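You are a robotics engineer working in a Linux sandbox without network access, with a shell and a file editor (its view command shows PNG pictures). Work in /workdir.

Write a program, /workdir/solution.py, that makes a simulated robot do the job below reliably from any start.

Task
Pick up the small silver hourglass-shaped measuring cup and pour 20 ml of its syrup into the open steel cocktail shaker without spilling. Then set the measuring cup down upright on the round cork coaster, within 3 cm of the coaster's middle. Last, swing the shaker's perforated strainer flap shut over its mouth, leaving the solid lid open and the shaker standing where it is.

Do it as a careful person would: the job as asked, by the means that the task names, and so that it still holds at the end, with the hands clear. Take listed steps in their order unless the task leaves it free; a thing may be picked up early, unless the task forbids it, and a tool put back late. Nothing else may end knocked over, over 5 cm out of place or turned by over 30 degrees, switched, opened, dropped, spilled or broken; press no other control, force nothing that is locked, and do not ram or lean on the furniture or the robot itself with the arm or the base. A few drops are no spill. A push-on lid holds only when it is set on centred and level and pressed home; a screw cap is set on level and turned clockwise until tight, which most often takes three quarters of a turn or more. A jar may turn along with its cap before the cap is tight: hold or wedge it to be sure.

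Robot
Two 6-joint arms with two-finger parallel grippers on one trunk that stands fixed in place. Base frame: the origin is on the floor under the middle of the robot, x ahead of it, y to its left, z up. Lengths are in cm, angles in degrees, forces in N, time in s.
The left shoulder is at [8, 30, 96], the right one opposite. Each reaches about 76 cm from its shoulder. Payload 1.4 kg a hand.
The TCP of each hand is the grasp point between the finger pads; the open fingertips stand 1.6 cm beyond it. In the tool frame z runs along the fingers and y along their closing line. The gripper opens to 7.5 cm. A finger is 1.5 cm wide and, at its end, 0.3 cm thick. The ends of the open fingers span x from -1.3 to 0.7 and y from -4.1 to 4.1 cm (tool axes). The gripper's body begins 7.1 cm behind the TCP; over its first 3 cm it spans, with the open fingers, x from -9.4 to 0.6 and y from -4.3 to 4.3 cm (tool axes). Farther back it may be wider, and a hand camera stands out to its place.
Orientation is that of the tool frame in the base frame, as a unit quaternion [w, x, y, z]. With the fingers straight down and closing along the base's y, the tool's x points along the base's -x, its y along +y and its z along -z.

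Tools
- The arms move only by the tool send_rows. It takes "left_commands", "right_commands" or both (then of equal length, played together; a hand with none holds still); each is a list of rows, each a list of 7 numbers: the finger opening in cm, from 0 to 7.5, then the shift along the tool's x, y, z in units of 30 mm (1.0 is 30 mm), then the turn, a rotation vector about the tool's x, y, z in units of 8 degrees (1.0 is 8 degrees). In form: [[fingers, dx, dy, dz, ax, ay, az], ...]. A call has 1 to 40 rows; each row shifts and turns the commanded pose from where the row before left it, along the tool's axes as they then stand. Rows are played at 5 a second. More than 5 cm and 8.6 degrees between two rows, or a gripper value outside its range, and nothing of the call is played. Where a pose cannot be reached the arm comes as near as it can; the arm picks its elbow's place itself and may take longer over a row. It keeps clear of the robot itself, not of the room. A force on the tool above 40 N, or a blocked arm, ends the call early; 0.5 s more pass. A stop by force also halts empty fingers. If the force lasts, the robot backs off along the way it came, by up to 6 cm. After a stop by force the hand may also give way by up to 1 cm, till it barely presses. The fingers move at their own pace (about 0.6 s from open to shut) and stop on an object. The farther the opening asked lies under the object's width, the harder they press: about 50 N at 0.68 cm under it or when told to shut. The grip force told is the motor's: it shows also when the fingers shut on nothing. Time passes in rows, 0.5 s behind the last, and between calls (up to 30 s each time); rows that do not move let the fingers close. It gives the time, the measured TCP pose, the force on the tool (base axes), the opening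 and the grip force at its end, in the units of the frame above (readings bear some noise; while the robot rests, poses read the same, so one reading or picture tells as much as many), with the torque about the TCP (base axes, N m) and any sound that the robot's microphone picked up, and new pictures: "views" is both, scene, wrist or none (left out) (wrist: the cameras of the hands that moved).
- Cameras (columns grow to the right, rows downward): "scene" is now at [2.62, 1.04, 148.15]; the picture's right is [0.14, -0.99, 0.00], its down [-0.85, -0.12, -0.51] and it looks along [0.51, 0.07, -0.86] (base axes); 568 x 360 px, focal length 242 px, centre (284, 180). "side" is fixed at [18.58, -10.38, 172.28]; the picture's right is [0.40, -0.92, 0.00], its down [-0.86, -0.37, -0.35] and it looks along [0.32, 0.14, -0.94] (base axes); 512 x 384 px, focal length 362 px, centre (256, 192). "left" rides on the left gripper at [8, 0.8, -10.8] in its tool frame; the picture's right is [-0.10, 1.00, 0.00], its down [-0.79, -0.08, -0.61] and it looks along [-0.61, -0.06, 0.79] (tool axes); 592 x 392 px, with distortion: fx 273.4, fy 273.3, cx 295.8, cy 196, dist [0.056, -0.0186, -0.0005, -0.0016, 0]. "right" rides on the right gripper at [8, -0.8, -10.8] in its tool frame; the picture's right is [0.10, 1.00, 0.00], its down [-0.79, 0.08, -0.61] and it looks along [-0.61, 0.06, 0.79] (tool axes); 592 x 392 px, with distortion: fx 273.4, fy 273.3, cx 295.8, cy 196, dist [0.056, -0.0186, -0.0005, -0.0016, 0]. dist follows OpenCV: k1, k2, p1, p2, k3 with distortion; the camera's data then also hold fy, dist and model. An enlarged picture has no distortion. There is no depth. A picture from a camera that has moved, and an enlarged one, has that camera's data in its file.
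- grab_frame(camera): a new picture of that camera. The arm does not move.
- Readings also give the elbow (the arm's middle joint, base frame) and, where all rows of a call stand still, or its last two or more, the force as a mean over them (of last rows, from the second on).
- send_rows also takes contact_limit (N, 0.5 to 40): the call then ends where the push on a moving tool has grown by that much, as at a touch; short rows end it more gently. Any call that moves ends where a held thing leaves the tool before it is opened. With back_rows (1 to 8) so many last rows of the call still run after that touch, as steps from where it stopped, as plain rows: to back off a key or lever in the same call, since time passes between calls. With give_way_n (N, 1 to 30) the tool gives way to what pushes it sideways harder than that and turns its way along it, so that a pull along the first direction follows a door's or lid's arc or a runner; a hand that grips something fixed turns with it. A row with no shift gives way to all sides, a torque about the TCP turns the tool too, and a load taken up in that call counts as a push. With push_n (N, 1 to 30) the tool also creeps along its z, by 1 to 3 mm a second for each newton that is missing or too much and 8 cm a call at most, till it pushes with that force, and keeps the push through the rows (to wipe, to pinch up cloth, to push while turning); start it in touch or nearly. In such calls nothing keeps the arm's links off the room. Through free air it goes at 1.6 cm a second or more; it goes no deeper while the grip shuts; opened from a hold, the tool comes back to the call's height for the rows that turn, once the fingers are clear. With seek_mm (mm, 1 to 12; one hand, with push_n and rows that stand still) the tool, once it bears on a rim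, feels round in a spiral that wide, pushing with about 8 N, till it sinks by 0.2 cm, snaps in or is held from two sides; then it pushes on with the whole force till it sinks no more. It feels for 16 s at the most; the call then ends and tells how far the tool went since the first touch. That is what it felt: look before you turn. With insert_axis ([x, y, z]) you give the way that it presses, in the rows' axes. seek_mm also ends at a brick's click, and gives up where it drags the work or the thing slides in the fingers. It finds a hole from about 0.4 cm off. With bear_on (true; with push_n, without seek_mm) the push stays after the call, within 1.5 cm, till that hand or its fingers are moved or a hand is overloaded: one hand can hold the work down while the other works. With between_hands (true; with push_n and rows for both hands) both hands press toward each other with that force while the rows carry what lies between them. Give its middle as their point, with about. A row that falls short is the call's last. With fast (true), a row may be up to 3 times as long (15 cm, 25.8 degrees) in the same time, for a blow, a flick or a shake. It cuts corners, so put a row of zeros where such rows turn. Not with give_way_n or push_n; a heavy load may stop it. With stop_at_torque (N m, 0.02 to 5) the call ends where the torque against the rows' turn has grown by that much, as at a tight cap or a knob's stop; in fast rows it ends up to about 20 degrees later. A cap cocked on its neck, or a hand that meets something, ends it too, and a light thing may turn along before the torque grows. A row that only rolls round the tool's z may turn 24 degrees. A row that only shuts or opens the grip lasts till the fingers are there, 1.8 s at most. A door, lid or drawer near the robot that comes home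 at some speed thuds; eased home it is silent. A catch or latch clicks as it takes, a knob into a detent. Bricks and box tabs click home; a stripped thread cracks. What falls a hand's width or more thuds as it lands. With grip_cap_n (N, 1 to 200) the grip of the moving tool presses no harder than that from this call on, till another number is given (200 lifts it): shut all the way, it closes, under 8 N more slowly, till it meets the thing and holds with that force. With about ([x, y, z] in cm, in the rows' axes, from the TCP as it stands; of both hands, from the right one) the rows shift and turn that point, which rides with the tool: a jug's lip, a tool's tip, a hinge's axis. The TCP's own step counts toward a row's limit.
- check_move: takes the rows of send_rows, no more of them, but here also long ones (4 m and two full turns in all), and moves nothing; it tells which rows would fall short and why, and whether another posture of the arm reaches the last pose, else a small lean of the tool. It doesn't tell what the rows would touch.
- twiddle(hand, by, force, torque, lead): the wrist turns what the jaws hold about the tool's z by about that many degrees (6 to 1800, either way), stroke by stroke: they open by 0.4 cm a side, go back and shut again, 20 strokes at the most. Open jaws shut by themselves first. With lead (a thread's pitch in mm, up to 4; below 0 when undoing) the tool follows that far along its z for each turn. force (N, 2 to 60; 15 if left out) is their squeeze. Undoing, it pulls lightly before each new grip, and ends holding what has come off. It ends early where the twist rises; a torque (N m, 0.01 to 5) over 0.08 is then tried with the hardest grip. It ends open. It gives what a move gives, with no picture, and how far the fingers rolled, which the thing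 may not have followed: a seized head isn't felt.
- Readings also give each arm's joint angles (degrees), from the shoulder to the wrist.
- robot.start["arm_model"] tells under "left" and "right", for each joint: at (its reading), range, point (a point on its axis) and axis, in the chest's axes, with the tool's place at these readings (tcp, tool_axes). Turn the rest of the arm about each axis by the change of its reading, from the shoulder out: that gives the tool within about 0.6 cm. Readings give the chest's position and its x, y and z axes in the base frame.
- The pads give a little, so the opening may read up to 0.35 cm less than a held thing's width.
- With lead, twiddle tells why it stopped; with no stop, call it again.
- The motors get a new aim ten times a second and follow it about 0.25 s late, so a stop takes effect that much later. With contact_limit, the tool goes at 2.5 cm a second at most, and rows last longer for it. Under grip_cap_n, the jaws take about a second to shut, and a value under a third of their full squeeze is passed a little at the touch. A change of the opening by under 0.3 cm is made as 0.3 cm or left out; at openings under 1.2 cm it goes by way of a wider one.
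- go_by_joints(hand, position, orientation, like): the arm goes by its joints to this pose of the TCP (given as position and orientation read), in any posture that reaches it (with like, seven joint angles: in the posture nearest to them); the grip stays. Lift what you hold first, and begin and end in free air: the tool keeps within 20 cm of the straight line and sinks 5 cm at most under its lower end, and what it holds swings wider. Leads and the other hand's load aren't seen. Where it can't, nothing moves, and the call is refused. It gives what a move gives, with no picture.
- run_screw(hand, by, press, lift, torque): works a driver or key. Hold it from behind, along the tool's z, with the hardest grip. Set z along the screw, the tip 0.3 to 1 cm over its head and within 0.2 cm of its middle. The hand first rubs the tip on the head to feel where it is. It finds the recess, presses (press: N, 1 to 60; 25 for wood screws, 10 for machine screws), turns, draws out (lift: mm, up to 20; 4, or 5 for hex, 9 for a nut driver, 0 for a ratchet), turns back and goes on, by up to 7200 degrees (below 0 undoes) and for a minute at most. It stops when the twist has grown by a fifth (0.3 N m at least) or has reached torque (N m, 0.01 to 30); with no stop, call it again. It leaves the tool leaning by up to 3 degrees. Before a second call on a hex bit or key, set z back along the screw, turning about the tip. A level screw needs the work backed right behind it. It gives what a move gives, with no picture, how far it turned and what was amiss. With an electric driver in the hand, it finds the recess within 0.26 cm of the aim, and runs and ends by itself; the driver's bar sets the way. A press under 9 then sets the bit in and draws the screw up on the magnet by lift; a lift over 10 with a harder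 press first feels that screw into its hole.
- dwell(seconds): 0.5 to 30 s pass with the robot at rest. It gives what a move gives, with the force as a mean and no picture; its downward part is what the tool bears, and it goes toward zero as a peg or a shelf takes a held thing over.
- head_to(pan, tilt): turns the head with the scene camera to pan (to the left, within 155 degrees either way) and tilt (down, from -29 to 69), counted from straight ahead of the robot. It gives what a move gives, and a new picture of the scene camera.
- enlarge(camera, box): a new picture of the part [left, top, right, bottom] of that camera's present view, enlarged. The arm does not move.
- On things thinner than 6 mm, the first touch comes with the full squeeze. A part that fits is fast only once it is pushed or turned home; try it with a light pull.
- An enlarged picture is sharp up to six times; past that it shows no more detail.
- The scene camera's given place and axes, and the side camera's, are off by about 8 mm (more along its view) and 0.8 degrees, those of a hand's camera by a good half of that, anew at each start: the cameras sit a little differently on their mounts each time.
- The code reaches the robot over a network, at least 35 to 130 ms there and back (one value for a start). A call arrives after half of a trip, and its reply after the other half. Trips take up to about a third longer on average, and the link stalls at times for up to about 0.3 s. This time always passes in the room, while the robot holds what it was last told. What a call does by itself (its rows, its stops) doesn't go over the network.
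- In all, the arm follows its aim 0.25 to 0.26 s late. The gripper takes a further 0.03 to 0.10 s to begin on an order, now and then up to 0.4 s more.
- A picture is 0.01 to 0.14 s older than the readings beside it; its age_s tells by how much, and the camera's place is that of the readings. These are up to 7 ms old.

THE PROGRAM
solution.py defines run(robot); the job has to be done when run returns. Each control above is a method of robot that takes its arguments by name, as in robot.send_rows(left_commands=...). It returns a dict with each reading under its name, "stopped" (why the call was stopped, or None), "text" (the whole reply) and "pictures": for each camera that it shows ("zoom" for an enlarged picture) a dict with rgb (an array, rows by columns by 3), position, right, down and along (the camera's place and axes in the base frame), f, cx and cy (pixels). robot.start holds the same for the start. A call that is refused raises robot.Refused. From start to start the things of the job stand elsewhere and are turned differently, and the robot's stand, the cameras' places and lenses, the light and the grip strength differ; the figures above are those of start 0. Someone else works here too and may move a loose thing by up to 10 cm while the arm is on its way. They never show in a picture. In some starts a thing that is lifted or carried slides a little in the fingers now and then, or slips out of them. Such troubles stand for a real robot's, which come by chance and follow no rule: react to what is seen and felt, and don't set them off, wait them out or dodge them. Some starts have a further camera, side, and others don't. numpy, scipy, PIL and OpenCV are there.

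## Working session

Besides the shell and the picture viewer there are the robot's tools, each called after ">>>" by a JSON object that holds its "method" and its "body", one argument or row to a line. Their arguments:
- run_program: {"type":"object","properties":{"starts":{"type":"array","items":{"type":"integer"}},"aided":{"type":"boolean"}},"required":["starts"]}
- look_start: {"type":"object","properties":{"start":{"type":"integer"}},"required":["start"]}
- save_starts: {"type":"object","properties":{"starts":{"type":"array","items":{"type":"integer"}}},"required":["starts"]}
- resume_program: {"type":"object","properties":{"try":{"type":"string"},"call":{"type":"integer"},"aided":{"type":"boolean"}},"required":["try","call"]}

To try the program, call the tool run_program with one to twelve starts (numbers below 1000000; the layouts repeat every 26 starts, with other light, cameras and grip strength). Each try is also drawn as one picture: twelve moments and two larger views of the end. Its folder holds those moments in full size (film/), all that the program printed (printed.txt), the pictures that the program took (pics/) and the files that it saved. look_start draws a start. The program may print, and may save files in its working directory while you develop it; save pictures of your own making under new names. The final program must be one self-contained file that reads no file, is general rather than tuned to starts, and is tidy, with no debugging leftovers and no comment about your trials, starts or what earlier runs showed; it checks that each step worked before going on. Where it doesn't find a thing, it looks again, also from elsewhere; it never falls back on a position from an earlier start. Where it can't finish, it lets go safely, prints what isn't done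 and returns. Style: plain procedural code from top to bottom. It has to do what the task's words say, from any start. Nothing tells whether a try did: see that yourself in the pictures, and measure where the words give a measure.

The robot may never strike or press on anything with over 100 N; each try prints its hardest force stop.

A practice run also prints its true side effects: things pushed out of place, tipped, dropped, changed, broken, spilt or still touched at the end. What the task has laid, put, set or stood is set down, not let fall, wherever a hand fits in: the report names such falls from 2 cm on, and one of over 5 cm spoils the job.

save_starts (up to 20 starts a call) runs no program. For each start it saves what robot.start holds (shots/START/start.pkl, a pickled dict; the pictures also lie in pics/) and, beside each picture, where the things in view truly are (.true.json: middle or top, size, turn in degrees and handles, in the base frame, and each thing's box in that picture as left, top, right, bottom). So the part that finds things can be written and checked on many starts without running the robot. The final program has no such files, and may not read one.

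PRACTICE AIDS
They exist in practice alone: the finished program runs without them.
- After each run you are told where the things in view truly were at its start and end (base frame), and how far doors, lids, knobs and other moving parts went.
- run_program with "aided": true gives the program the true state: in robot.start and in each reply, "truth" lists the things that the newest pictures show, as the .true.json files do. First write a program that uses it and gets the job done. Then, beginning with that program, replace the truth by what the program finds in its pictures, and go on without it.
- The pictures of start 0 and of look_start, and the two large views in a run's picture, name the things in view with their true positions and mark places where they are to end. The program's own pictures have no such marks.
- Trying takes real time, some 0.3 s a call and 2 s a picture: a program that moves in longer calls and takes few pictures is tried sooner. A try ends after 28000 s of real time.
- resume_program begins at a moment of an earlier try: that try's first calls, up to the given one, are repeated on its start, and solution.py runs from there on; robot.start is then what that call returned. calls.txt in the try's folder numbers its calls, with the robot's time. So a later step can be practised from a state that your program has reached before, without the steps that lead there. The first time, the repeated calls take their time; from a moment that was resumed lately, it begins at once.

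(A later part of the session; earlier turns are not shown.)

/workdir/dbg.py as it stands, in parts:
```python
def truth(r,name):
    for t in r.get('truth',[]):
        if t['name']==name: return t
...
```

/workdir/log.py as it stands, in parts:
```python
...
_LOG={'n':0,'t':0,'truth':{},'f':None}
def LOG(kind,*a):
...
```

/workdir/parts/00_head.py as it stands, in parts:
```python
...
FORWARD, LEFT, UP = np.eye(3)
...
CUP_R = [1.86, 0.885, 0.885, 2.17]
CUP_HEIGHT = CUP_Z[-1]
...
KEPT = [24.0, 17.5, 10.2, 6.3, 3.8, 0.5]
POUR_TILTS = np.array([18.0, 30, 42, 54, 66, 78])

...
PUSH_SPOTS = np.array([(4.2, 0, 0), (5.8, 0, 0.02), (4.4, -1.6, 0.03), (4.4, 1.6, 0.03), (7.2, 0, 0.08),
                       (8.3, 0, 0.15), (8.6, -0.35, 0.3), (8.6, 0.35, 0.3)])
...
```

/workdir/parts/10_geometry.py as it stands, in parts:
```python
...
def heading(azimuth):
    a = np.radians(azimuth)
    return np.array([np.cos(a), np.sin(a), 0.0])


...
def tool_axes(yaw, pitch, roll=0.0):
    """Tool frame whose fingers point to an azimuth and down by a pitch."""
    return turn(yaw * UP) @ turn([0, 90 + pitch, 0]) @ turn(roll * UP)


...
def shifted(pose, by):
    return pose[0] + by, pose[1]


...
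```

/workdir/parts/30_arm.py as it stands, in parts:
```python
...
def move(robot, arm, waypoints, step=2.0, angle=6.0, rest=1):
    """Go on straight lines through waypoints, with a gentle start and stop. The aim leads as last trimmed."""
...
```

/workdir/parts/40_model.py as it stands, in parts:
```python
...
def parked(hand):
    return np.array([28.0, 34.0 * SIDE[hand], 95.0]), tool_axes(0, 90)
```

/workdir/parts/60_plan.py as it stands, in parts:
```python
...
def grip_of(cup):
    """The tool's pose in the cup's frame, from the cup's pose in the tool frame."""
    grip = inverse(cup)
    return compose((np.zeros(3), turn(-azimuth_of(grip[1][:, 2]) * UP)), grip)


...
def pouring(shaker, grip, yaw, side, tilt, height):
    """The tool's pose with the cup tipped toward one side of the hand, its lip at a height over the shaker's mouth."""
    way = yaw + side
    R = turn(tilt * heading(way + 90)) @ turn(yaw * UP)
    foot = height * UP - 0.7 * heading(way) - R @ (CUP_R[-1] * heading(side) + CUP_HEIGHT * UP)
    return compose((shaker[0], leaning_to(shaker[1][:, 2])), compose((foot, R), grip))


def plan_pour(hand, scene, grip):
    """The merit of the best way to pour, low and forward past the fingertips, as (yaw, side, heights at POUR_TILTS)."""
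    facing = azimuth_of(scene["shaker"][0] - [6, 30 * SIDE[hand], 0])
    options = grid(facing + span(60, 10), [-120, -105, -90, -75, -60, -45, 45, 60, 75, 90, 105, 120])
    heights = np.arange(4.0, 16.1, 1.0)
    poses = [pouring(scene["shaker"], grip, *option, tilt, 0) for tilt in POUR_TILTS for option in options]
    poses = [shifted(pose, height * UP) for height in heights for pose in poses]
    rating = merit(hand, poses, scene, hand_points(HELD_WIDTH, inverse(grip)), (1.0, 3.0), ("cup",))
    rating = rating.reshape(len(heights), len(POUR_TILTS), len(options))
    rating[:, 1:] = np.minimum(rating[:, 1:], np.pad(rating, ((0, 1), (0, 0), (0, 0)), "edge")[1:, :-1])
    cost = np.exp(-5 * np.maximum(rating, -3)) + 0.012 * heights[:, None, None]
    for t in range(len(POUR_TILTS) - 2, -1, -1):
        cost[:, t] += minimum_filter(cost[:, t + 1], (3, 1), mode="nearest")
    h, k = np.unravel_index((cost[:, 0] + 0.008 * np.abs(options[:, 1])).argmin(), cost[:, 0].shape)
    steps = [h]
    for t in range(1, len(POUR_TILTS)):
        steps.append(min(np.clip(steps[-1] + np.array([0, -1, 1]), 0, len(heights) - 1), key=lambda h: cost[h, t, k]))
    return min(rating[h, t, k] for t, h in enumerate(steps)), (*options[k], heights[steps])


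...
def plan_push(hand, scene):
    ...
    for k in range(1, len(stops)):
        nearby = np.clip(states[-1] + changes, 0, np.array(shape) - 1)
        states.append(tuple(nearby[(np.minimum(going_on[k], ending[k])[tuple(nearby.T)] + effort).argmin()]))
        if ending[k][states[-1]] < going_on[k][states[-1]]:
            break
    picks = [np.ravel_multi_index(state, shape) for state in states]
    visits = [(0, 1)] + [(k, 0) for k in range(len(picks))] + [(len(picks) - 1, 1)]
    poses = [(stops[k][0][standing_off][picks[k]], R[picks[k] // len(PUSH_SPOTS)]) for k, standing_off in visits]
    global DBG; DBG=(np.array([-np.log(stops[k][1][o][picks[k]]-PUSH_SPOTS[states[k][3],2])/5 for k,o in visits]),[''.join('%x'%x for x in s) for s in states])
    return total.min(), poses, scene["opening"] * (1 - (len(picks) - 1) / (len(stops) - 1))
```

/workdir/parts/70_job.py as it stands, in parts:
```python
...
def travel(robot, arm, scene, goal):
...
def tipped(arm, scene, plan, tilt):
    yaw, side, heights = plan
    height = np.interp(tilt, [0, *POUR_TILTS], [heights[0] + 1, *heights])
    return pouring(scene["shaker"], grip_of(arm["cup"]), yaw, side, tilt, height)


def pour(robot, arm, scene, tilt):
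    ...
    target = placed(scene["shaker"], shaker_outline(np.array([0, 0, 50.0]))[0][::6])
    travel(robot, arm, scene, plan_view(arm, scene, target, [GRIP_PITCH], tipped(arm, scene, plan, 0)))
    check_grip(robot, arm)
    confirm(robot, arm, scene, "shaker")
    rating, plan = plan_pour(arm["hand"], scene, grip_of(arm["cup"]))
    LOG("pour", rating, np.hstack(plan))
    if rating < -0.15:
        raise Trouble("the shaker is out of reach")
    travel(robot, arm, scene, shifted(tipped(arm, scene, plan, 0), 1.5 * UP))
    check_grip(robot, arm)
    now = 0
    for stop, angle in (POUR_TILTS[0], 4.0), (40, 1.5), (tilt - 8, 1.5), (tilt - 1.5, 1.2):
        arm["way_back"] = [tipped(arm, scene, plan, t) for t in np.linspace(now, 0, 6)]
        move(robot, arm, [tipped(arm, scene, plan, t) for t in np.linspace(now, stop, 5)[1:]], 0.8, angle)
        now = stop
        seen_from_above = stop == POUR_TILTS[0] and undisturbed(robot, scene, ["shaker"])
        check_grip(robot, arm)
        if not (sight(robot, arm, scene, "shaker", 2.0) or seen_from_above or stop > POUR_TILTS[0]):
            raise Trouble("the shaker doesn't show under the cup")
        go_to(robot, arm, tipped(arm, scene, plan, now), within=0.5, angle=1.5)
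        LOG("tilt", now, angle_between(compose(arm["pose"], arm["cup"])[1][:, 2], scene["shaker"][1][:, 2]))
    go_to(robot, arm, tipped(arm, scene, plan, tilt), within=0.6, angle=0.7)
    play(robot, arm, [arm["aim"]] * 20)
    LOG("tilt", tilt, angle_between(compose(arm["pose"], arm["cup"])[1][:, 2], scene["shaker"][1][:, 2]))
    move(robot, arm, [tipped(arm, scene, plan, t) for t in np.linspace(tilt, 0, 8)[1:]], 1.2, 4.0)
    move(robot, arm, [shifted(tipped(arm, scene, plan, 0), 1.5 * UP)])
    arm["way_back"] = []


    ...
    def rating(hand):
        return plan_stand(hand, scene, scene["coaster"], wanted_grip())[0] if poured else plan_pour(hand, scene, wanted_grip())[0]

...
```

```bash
    return np.linalg.norm((scene["cup"][0] - scene["coaster"][0])[:2])


def shut_strainer(robot, arms, scene, job):
    read_opening(robot, scene)
    for _ in range(3):
        if scene["opening"] > 3:
            push_strainer(robot, arms, scene)
            read_opening(robot, scene)
    if scene["opening"] > 3:
        raise Trouble("the strainer still stands open")


def run(robot):
    arms = {hand: new_arm(robot, hand) for hand in SIDE}
    steps = [(pour_dose, "pouring 20 ml"), (leave_cup, "setting the cup on the coaster"), (shut_strainer, "shutting the strainer")]
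    scene, job = None, {}
    for attempt in range(8):
        try:
            if scene is None:
                for hand, arm in arms.items():
                    move(robot, arm, [parked(hand)], step=3.0)
                scene = find_top(robot)
            elif "shaker" in scene:
                recover(robot, arms, scene)
            if holder(arms):
                look_over(robot, scene, standing(scene))
            else:
                find_things(robot, arms, scene, ["shaker", "coaster", "cup"])
            while steps:
                steps[0][0](robot, arms, scene, job)
                steps.pop(0)
            print("Done.")
            return
        except (Trouble, robot.Refused) as trouble:
            print(f"Trouble: {trouble}")
    print("Not done:", ", ".join(text for _, text in steps))
EOF
python3 - <<'EOF'
s=open('/workdir/parts/00_head.py').read()
s=s.replace('POUR_TILTS =','''# The syrup in ml at levels in the cup, and how much of it the cup keeps at tilts.
LEVELS = [3.6, 4.5, 5.0, 5.5, 6.0, 6.5, 7.0, 7.5, 8.0, 8.5]
VOLUMES = [0.0, 2.0, 3.7, 5.8, 8.4, 11.5, 15.2, 19.6, 24.6, 30.4]
KEPT_TILTS = [30, 45, 60, 69, 75, 85]
KEPT = [24.0, 17.5, 10.2, 6.3, 3.8, 0.5]
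POUR_TILTS =''')
open('/workdir/parts/00_head.py','w').write(s)
EOF
cat > log.py <<'EOF'
import time as _time
_LOG={'n':0,'t':0,'truth':{},'f':None}
def LOG(kind,*a):
    if _LOG['f'] is None: _LOG['f']=open('log.txt','w'); np.set_printoptions(precision=2,suppress=True,linewidth=200)
    a=list(a)
    if kind=='rows':
        hand,n,r=a; _LOG['t']=r['time']; _LOG['reply']=r
        extra=[l for l in r['text'].split('\n') if 'reach' in l or 'heard' in l]
        a=[hand[0],n,np.array(r[hand+'_position']),'F',np.array(r[hand+'_contact_force']),'w',r[hand+'_gripper_width'],'q',np.array(r[hand+'_joint angles']).round(),r['stopped'] or '',*extra]
    elif len(a)>=3 and isinstance(a[-3],dict):
        pic,outline,pose=a[-3:]; _LOG['n']+=1; a=a[:-3]+['lean',np.degrees(pose[1][:2,2]),'#%d'%_LOG['n']]
        im=draw(pic,[(outline_at(pic,outline,pose)[0],(0,255,0))])
        if 'mask' in pic: im[pic['mask']>0,2]=np.minimum(im[pic['mask']>0,2].astype(int)+50,255)
        cv2.imwrite(f"fit{_LOG['n']:02d}_{kind}.jpg",im)
        if kind=='level':
            import pickle; pickle.dump(({k:v for k,v in pic.items() if isinstance(k,str) and k!='gradient'},pose),open(f"level{_LOG['n']:02d}.pkl",'wb'))
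    f=lambda x: f'{x:.2f}' if isinstance(x,(float,np.floating)) else (f'{x[0]} z{x[1][:,2]}' if isinstance(x,tuple) and len(x)==2 and np.shape(x[1])==(3,3) else str(x))
    print(f"{_LOG['t']:.0f}",kind,*map(f,a),file=_LOG['f'],flush=True)
EOF
cat > build.sh <<'EOF'
#!/bin/bash
# dev build: parts + logging (+ optional experiment file)
cd /workdir; cat parts/*.py dbg.py log.py $1 > solution.py; python3 -m py_compile solution.py && python3 -m pyflakes solution.py 2>/dev/null
EOF
chmod +x build.sh; echo >> dbg.py; ./build.sh; sed -i "s/^exec(open('dbg.py').read())/exec(open('dbg.py').read())\ndef LOG(*a): pass/" dev.py
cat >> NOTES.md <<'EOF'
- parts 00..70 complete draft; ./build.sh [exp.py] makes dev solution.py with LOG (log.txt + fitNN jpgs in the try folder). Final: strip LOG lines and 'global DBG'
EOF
cat > t22.py <<'EOF'
from dev import *
class R: pass
r=R(); r.start=pickle.load(open('shots/0/start.pkl','rb'))
arms={h:new_arm(r,h) for h in SIDE}
for i in range(26):
    sc=truth_scene(i); t=time.time(); hand=choose_hand(sc,False); arm=dict(arms[hand]); arm['pose']=parked(hand); out=[]
    def tr(goal):
        m,route=plan_route(arm,sc,goal); out.append(f'{m:.2f}/{len(route)}'); arm['pose']=goal
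    try:
        G=wanted_grip(); m,yaw=plan_stand(hand,sc,sc['cup'],G); tr(beside(sc['cup'],G,yaw,9,5))
        arm['pose']=beside(sc.pop('cup'),G,yaw,0,5); arm['cup']=inverse(G); arm['width']=4.2
        plan=plan_pour(hand,sc,G)[1]; target = placed(sc["shaker"], shaker_outline(np.array([0, 0, 50.0]))[0][::6])
        tr(plan_view(arm,sc,target,[20],tipped(arm,sc,plan,0))); tr(shifted(tipped(arm,sc,plan,0),1.5*UP))
        s=plan_show(arm,sc,np.array([2.4,.5,148])); tr(s); out.append(f'show{s[0].round()}{azimuth_of(s[1][:,2]):.0f}')
        yaw=plan_stand(hand,sc,sc['coaster'],G)[1]
        tr(plan_view(arm,sc,placed(sc["coaster"], coaster_outline(None)[0][::4]),np.array([30,40]),beside(sc['coaster'],G,yaw,5,5))); tr(beside(sc['coaster'],G,yaw,0,5))
        arm['cup']=None; arm['width']=7.5; sc['cup']=sc['coaster']; arm['pose']=beside(sc['coaster'],G,yaw,9,5); tr(parked(hand))
        plans={h:plan_push(h,sc) for h in SIDE}; h2=min(plans,key=lambda h:plans[h][0]); arm=dict(arms[h2],pose=parked(h2),width=0); c,ps,end=plans[h2]
        pitch = angle_between(ps[0][1][:, 2], UP) - 90; out.append(h2[0])
        tr(plan_view(arm,sc,target,pitch+np.array([0,10,20]),ps[0])); tr(plan_clearing(h2,sc,ps[0])); sc['opening']=end; arm['pose']=plan_clearing(h2,sc,ps[-1]); tr(parked(h2))
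    except Trouble as e: out.append(str(e))
    print(i,hand[0],*out,round(time.time()-t))
EOF
python3 t22.py
```

```text
0 l 0.55/1 0.93/3 0.51/4 0.13/4 show[26.  2. 94.]-120 0.80/1 1.00/1 0.24/1 l 0.35/1 1.00/1 0.24/1 9
1 r 0.42/1 1.00/3 -0.61/4 5.77/3 show[26.  3. 94.]105 1.00/1 1.00/1 0.24/1 r 0.38/1 0.97/3 0.24/1 6
2 l 0.48/1 1.00/3 0.18/3 0.54/3 show[26.  2. 94.]-120 0.76/1 1.00/1 0.24/1 l 0.35/1 1.00/1 0.24/1 9
3 l 0.53/1 0.99/1 0.37/3 0.67/3 show[26.  2. 94.]-120 0.80/1 1.00/1 0.24/1 l 0.36/1 0.88/1 0.24/1 11
4 l 0.55/1 0.93/3 0.41/3 0.67/3 show[26.  2. 94.]-120 0.78/1 1.00/1 0.24/1 l 0.33/1 1.00/1 0.24/1 8
5 r 0.53/1 0.98/1 0.31/3 0.62/3 show[26.  3. 94.]105 1.00/1 1.00/1 0.24/1 r 0.35/1 0.52/1 0.24/1 12
6 l 0.48/1 1.00/3 0.27/3 0.67/3 show[26.  2. 94.]-120 0.76/1 1.00/1 0.24/1 r 0.34/1 0.85/3 0.24/1 9
7 l 0.47/1 0.98/3 0.53/3 0.62/4 show[26.  2. 94.]-120 0.62/4 0.85/1 0.24/3 r 0.35/1 0.99/1 0.24/1 13
8 l 0.56/1 1.00/3 0.48/3 0.08/1 show[26.  2. 94.]-120 0.77/1 1.00/1 0.24/1 l 0.47/1 0.63/1 0.24/1 6
9 l 0.49/1 0.93/3 0.81/4 0.26/4 show[26.  2. 94.]-120 0.78/1 1.00/1 0.24/1 l 0.39/1 1.00/1 0.24/1 11
10 l 0.65/1 0.93/3 0.42/3 0.67/3 show[26.  2. 94.]-120 0.78/1 1.00/1 0.24/1 l 0.34/1 1.00/1 0.24/1 11
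11 l 0.54/1 1.00/3 0.21/3 0.06/4 show[26.  2. 94.]-120 0.77/1 1.00/3 0.24/1 l 0.53/1 0.52/3 0.24/1 8
12 r 0.49/1 0.98/1 0.43/3 0.79/3 show[26.  3. 94.]105 0.86/4 1.00/1 0.24/1 l 0.37/1 1.00/1 0.24/1 11
13 l 0.64/1 1.00/3 0.08/3 0.00/4 show[26.  2. 94.]-120 0.75/1 1.00/1 0.24/1 l 0.44/1 0.58/1 0.24/1 6
14 r 0.51/1 1.00/3 0.38/3 0.81/3 show[26.  3. 94.]105 1.00/1 1.00/1 0.24/1 r 0.37/1 1.00/1 0.24/1 10
15 l 0.61/1 1.00/3 0.80/3 0.64/1 show[26.  2. 94.]-120 0.77/1 1.00/1 0.24/1 l 0.43/1 0.27/1 0.15/3 8
16 l 0.56/1 1.00/3 0.00/3 0.41/1 show[26.  2. 94.]-120 0.73/1 1.00/1 0.24/1 l 0.47/1 0.47/3 0.24/1 5
17 r 0.44/1 1.00/1 0.72/3 0.18/1 show[26.  3. 94.]105 0.95/4 1.00/1 0.24/1 l 0.32/1 1.00/1 0.24/3 12
18 r 0.48/1 0.86/3 0.45/3 0.82/3 show[26.  3. 94.]105 1.00/3 1.00/1 0.24/1 r 0.35/1 1.00/3 0.24/1 14
19 r 0.44/1 1.00/3 0.43/3 0.09/3 show[26.  3. 94.]105 1.00/4 1.00/1 0.24/1 l 0.45/1 0.82/1 0.21/3 13
20 l 0.48/1 1.00/3 0.35/4 0.08/4 show[26.  2. 94.]-120 0.75/1 1.00/1 0.24/1 l 0.39/1 0.93/1 0.24/1 9
21 r 0.48/1 1.00/3 0.43/3 0.85/3 show[26.  3. 94.]105 1.00/1 1.00/1 0.24/1 r 0.36/1 0.60/1 0.24/1 14
22 l 0.60/1 1.00/3 0.72/3 0.21/1 show[26.  2. 94.]-120 0.67/3 0.81/3 0.24/3 r 0.39/1 0.59/3 0.24/1 13
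23 l 0.54/1 1.00/3 0.80/3 0.55/1 show[26.  2. 94.]-120 0.75/1 1.00/1 0.24/1 l 0.44/1 0.47/3 0.24/1 6
24 r 0.54/1 1.00/3 0.28/3 0.72/3 show[26.  3. 94.]105 1.00/4 1.00/1 0.24/1 r 0.40/1 1.00/3 0.24/1 7
25 l 0.72/1 0.67/1 0.48/3 0.50/3 show[26.  2. 94.]-120 0.77/1 1.00/1 0.24/3 l 0.34/1 1.00/1 0.24/1 12<string>:323: RuntimeWarning: divide by zero encountered in scalar divide
```

```bash
cd /workdir; python3 - <<'EOF'
s=open('parts/60_plan.py').read()
s=s.replace('''    foot = height * UP - 0.7 * heading(way) - R @ (CUP_R[-1] * heading(side) + CUP_HEIGHT * UP)
''','''    lip = height * UP - 0.7 * heading(way) - np.interp(tilt, POUR_TILTS[:2], [2.0, 0.0]) * heading(yaw)
    foot = lip - R @ (CUP_R[-1] * heading(side) + CUP_HEIGHT * UP)
''')
s=s.replace('''    rating[:, 1:] = np.minimum(rating[:, 1:], np.pad(rating, ((0, 1), (0, 0), (0, 0)), "edge")[1:, :-1])
''','''    rating[:, 1:] = np.minimum(rating[:, 1:], np.pad(rating, ((0, 1), (0, 0), (0, 0)), "edge")[1:, :-1])
    rating[:, 0] -= 0.3
''')
open('parts/60_plan.py','w').write(s)
s=open('parts/00_head.py').read()
s=s.replace('np.array([18.0, 30, 42, 54, 66, 78])','np.array([0.0, 18, 30, 42, 54, 66, 78])')
open('parts/00_head.py','w').write(s)
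s=open('parts/40_model.py').read()
s=s.replace('tool_axes(0, 90)','tool_axes(0, 80)')
open('parts/40_model.py','w').write(s)
s=open('parts/70_job.py').read()
s=s.replace('''    height = np.interp(tilt, [0, *POUR_TILTS], [heights[0] + 1, *heights])
    return pouring(scene["shaker"], grip_of(arm["cup"]), yaw, side, tilt, height)''','''    return pouring(scene["shaker"], grip_of(arm["cup"]), yaw, side, tilt, np.interp(tilt, POUR_TILTS, heights))''')
s=s.replace('POUR_TILTS[0]','POUR_TILTS[1]').replace('''    travel(robot, arm, scene, shifted(tipped(arm, scene, plan, 0), 1.5 * UP))
''','''    travel(robot, arm, scene, tipped(arm, scene, plan, 0))
''').replace('''    move(robot, arm, [shifted(tipped(arm, scene, plan, 0), 1.5 * UP)])
''','')
open('parts/70_job.py','w').write(s)
s=open('parts/60_plan.py').read()
s=s.replace('''    rating[:, 0] -= 0.3
''','').replace("cost = np.exp(-5 * np.maximum(rating, -3)) + 0.012 * heights[:, None, None]","cost = np.exp(-5 * np.maximum(rating, -3)) + 0.012 * heights[:, None, None] * np.sign(POUR_TILTS - 1)[:, None]")
s=s.replace("np.array([-np.log(stops[k][1][o][picks[k]]-PUSH_SPOTS[states[k][3],2])/5","np.array([-np.log(1e-9+stops[k][1][o][picks[k]]-PUSH_SPOTS[states[k][3],2])/5")
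open('parts/60_plan.py','w').write(s)
EOF
cat >> log.py <<'EOF'
_run=run
def run(robot):
    enlarge=robot.enlarge
    def spy(**k):
        r=enlarge(**k)
        for t in r.get('truth',[]): _LOG['truth'][t['name']]=t
        j=truth(r,'jigger')
        if j and k['camera']!='scene': LOG('   true cup',j['centre'],j['tilt'])
        return r
    try: robot.enlarge=spy
    except Exception as e: print('no spy',e)
    t=_time.time(); _run(robot); print('real',round(_time.time()-t),'s')
EOF
sed -i "s/tr(shifted(tipped(arm,sc,plan,0),1.5\*UP))/tr(tipped(arm,sc,plan,0)); out.append(f'{plan_pour(hand,sc,G)[0]:.2f}')/; s/for i in range(26)/for i in (0,1,8,11,13,16,20,24)/" t22.py; python3 t22.py; ./build.sh
```

```text
0 l 0.77/3 0.93/3 0.47/3 0.88 0.30/3 show[26.  2. 94.]-120 0.80/1 1.00/1 0.77/1 l 0.88/1 1.00/1 0.77/1 10
1 r 0.77/3 1.00/3 0.23/3 0.18 0.55/3 show[26.  3. 94.]105 1.00/1 1.00/1 0.77/1 r 0.93/1 0.97/3 0.77/1 7
8 l 0.77/3 1.00/3 0.34/3 0.67 0.44/4 show[26.  2. 94.]-120 0.77/1 1.00/1 0.77/1 l 1.00/1 0.63/1 0.37/3 8
11 l 0.98/1 1.00/3 0.20/3 0.53 0.23/4 show[26.  2. 94.]-120 0.77/1 1.00/3 0.77/1 l 1.00/1 0.52/3 0.31/1 9
13 r 0.77/3 1.00/3 0.47/3 0.80 0.53/4 show[26.  3. 94.]105 1.00/1 1.00/1 0.77/1 l 0.99/1 0.58/1 0.63/1 8
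16 l 0.77/3 1.00/3 0.41/3 0.44 0.32/4 show[26.  2. 94.]-120 0.73/1 1.00/1 0.77/1 l 1.00/1 0.47/3 0.77/1 5
20 l 0.77/3 1.00/3 0.21/4 0.56 0.16/4 show[26.  2. 94.]-120 0.75/1 1.00/1 0.77/1 l 0.93/1 0.93/1 0.77/1 7
24 r 0.81/1 1.00/3 0.47/3 0.65 0.80/3 show[26.  3. 94.]105 1.00/4 1.00/1 0.77/1 r 0.96/1 1.00/3 0.77/1 7<string>:323: RuntimeWarning: divide by zero encountered in scalar divide
```

>>> {"method": "run_program", "body": {
  "starts": [3],
  "aided": true
}}

```text
start 3: the program ran to its end; ended at 201 s after 145 calls; force stops 0; side effects: none; picture: runs/013_start3/film.png
truly, at the start (base frame, cm): jigger middle [36.1, -0.4, 76.4], turned -168.0 degrees; left cocktail shaker middle [58.5, 4.3, 79.9], turned -135.0 degrees; coaster middle [59.1, -15.3, 72.3], turned 88.0 degrees; left cocktail shaker strainer middle [56.9, 0.6, 92.5], turned to 102.0 degrees (shut 0.0, open 104.0); shot glass middle [51.9, 23.6, 75.0], turned 45.0 degrees; glasswasher start button middle [50.9, -22.6, 64.1], slid to -0.0 (shut 0.0, open 0.2); left cocktail shaker lid middle [63.1, 6.0, 91.9], turned to 102.1 degrees (shut 0.0, open 104.0); glasswasher program dial middle [31.9, -4.9, 64.7], turned to 0.0 degrees (shut 0.0, open 240.0)
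truly, at the end (base frame, cm): jigger middle [58.8, -15.9, 77.0], turned -103.0 degrees; left cocktail shaker middle [58.5, 4.3, 79.9], turned -135.0 degrees; coaster middle [59.1, -15.3, 72.3], turned 88.0 degrees; left cocktail shaker strainer middle [57.4, 6.0, 87.5], turned to -0.0 degrees (shut 0.0, open 104.0); shot glass middle [51.9, 23.6, 75.0], turned 45.0 degrees; glasswasher start button middle [50.9, -22.6, 64.1], slid to -0.0 (shut 0.0, open 0.2); glasswasher program dial middle [31.9, -4.9, 64.7], turned to 0.0 degrees (shut 0.0, open 240.0); left cocktail shaker lid middle [63.2, 6.0, 91.9], turned to 102.8 degrees (shut 0.0, open 104.0)
truly, parts that move: left cocktail shaker strainer turns from 0 (shut) to 104 (open) degrees: 102 at the start, -0 to 102.1 on the way, -0 at the end; glasswasher start button slides from 0 (shut) to 2 (open) mm: -0 at the start, -0 to -0 on the way, -0 at the end; left cocktail shaker lid turns from 0 (shut) to 104 (open) degrees: 102.1 at the start, 102.1 to 102.8 on the way, 102.8 at the end; glasswasher program dial turns from 0 (shut) to 240 (open) degrees: 0 at the start, 0 to 0 on the way, 0 at the end; glasswasher door turns from 0 (shut) to 88 (open) degrees: -0 at the start, -0 to -0 on the way, -0 at the end; machine isolator switch turns from 0 (shut) to 90 (open) degrees: 90 at the start, 90 to 90 on the way, 90 at the end
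solution.py:323: RuntimeWarning: divide by zero encountered in scalar divide
  cosine = (r0 + (r1 - r0) / (z1 - z0) * (eye[2] - z0)) / np.hypot(eye[0], eye[1])
Done.
real 436 s
```

```bash
cd /workdir; ls; ls runs | tail; ls runs/013_start3; wc -l parts/*.py
```

```text
__pycache__
build.sh
dbg.py
dev.py
e10.py
e11.py
e12.py
e9.py
exp_common.py
layouts.py
lib0.py
log.py
lv.py
mont.py
parts
pics
plan_test.py
pt2.py
runs
shaker.json
shfit.py
shots
solution.py
start0
t1.py
t10.py
t11.py
t12.py
t13.py
t14.py
t15.py
t16.py
t17.py
t18.py
t19.py
t2.py
t20.py
t21.py
t22.py
t3.py
t4.py
t5.py
t6.py
t7.py
t8.py
tab.py
v
vis.py
011_start17
011_start18
011_start2
011_start20
011_start24
011_start25
011_start6
011_start9
012_start3
013_start3
calls.txt
film
film.png
fit01_level.jpg
fit02_level.jpg
fit03_level.jpg
fit04_sight.jpg
fit05_sight.jpg
fit06_sight.jpg
fit07_grip.jpg
fit08_grip.jpg
fit09_grip.jpg
fit10_sight.jpg
fit11_grip.jpg
fit12_grip.jpg
fit13_sight.jpg
fit14_grip.jpg
fit15_sight.jpg
fit16_grip.jpg
fit17_sight.jpg
fit18_grip.jpg
fit19_sight.jpg
fit20_grip.jpg
fit21_level.jpg
fit22_level.jpg
fit23_level.jpg
fit24_grip.jpg
fit25_sight.jpg
fit26_grip.jpg
fit27_opening.jpg
fit28_sight.jpg
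fit29_sight.jpg
fit30_opening.jpg
level01.pkl
level02.pkl
level03.pkl
level21.pkl
level22.pkl
level23.pkl
log.txt
pics
printed.txt
solution.py
   73 parts/00_head.py
   77 parts/10_geometry.py
  308 parts/20_vision.py
   86 parts/30_arm.py
  116 parts/40_model.py
  181 parts/50_survey.py
  192 parts/60_plan.py
  325 parts/70_job.py
 1358 total
```

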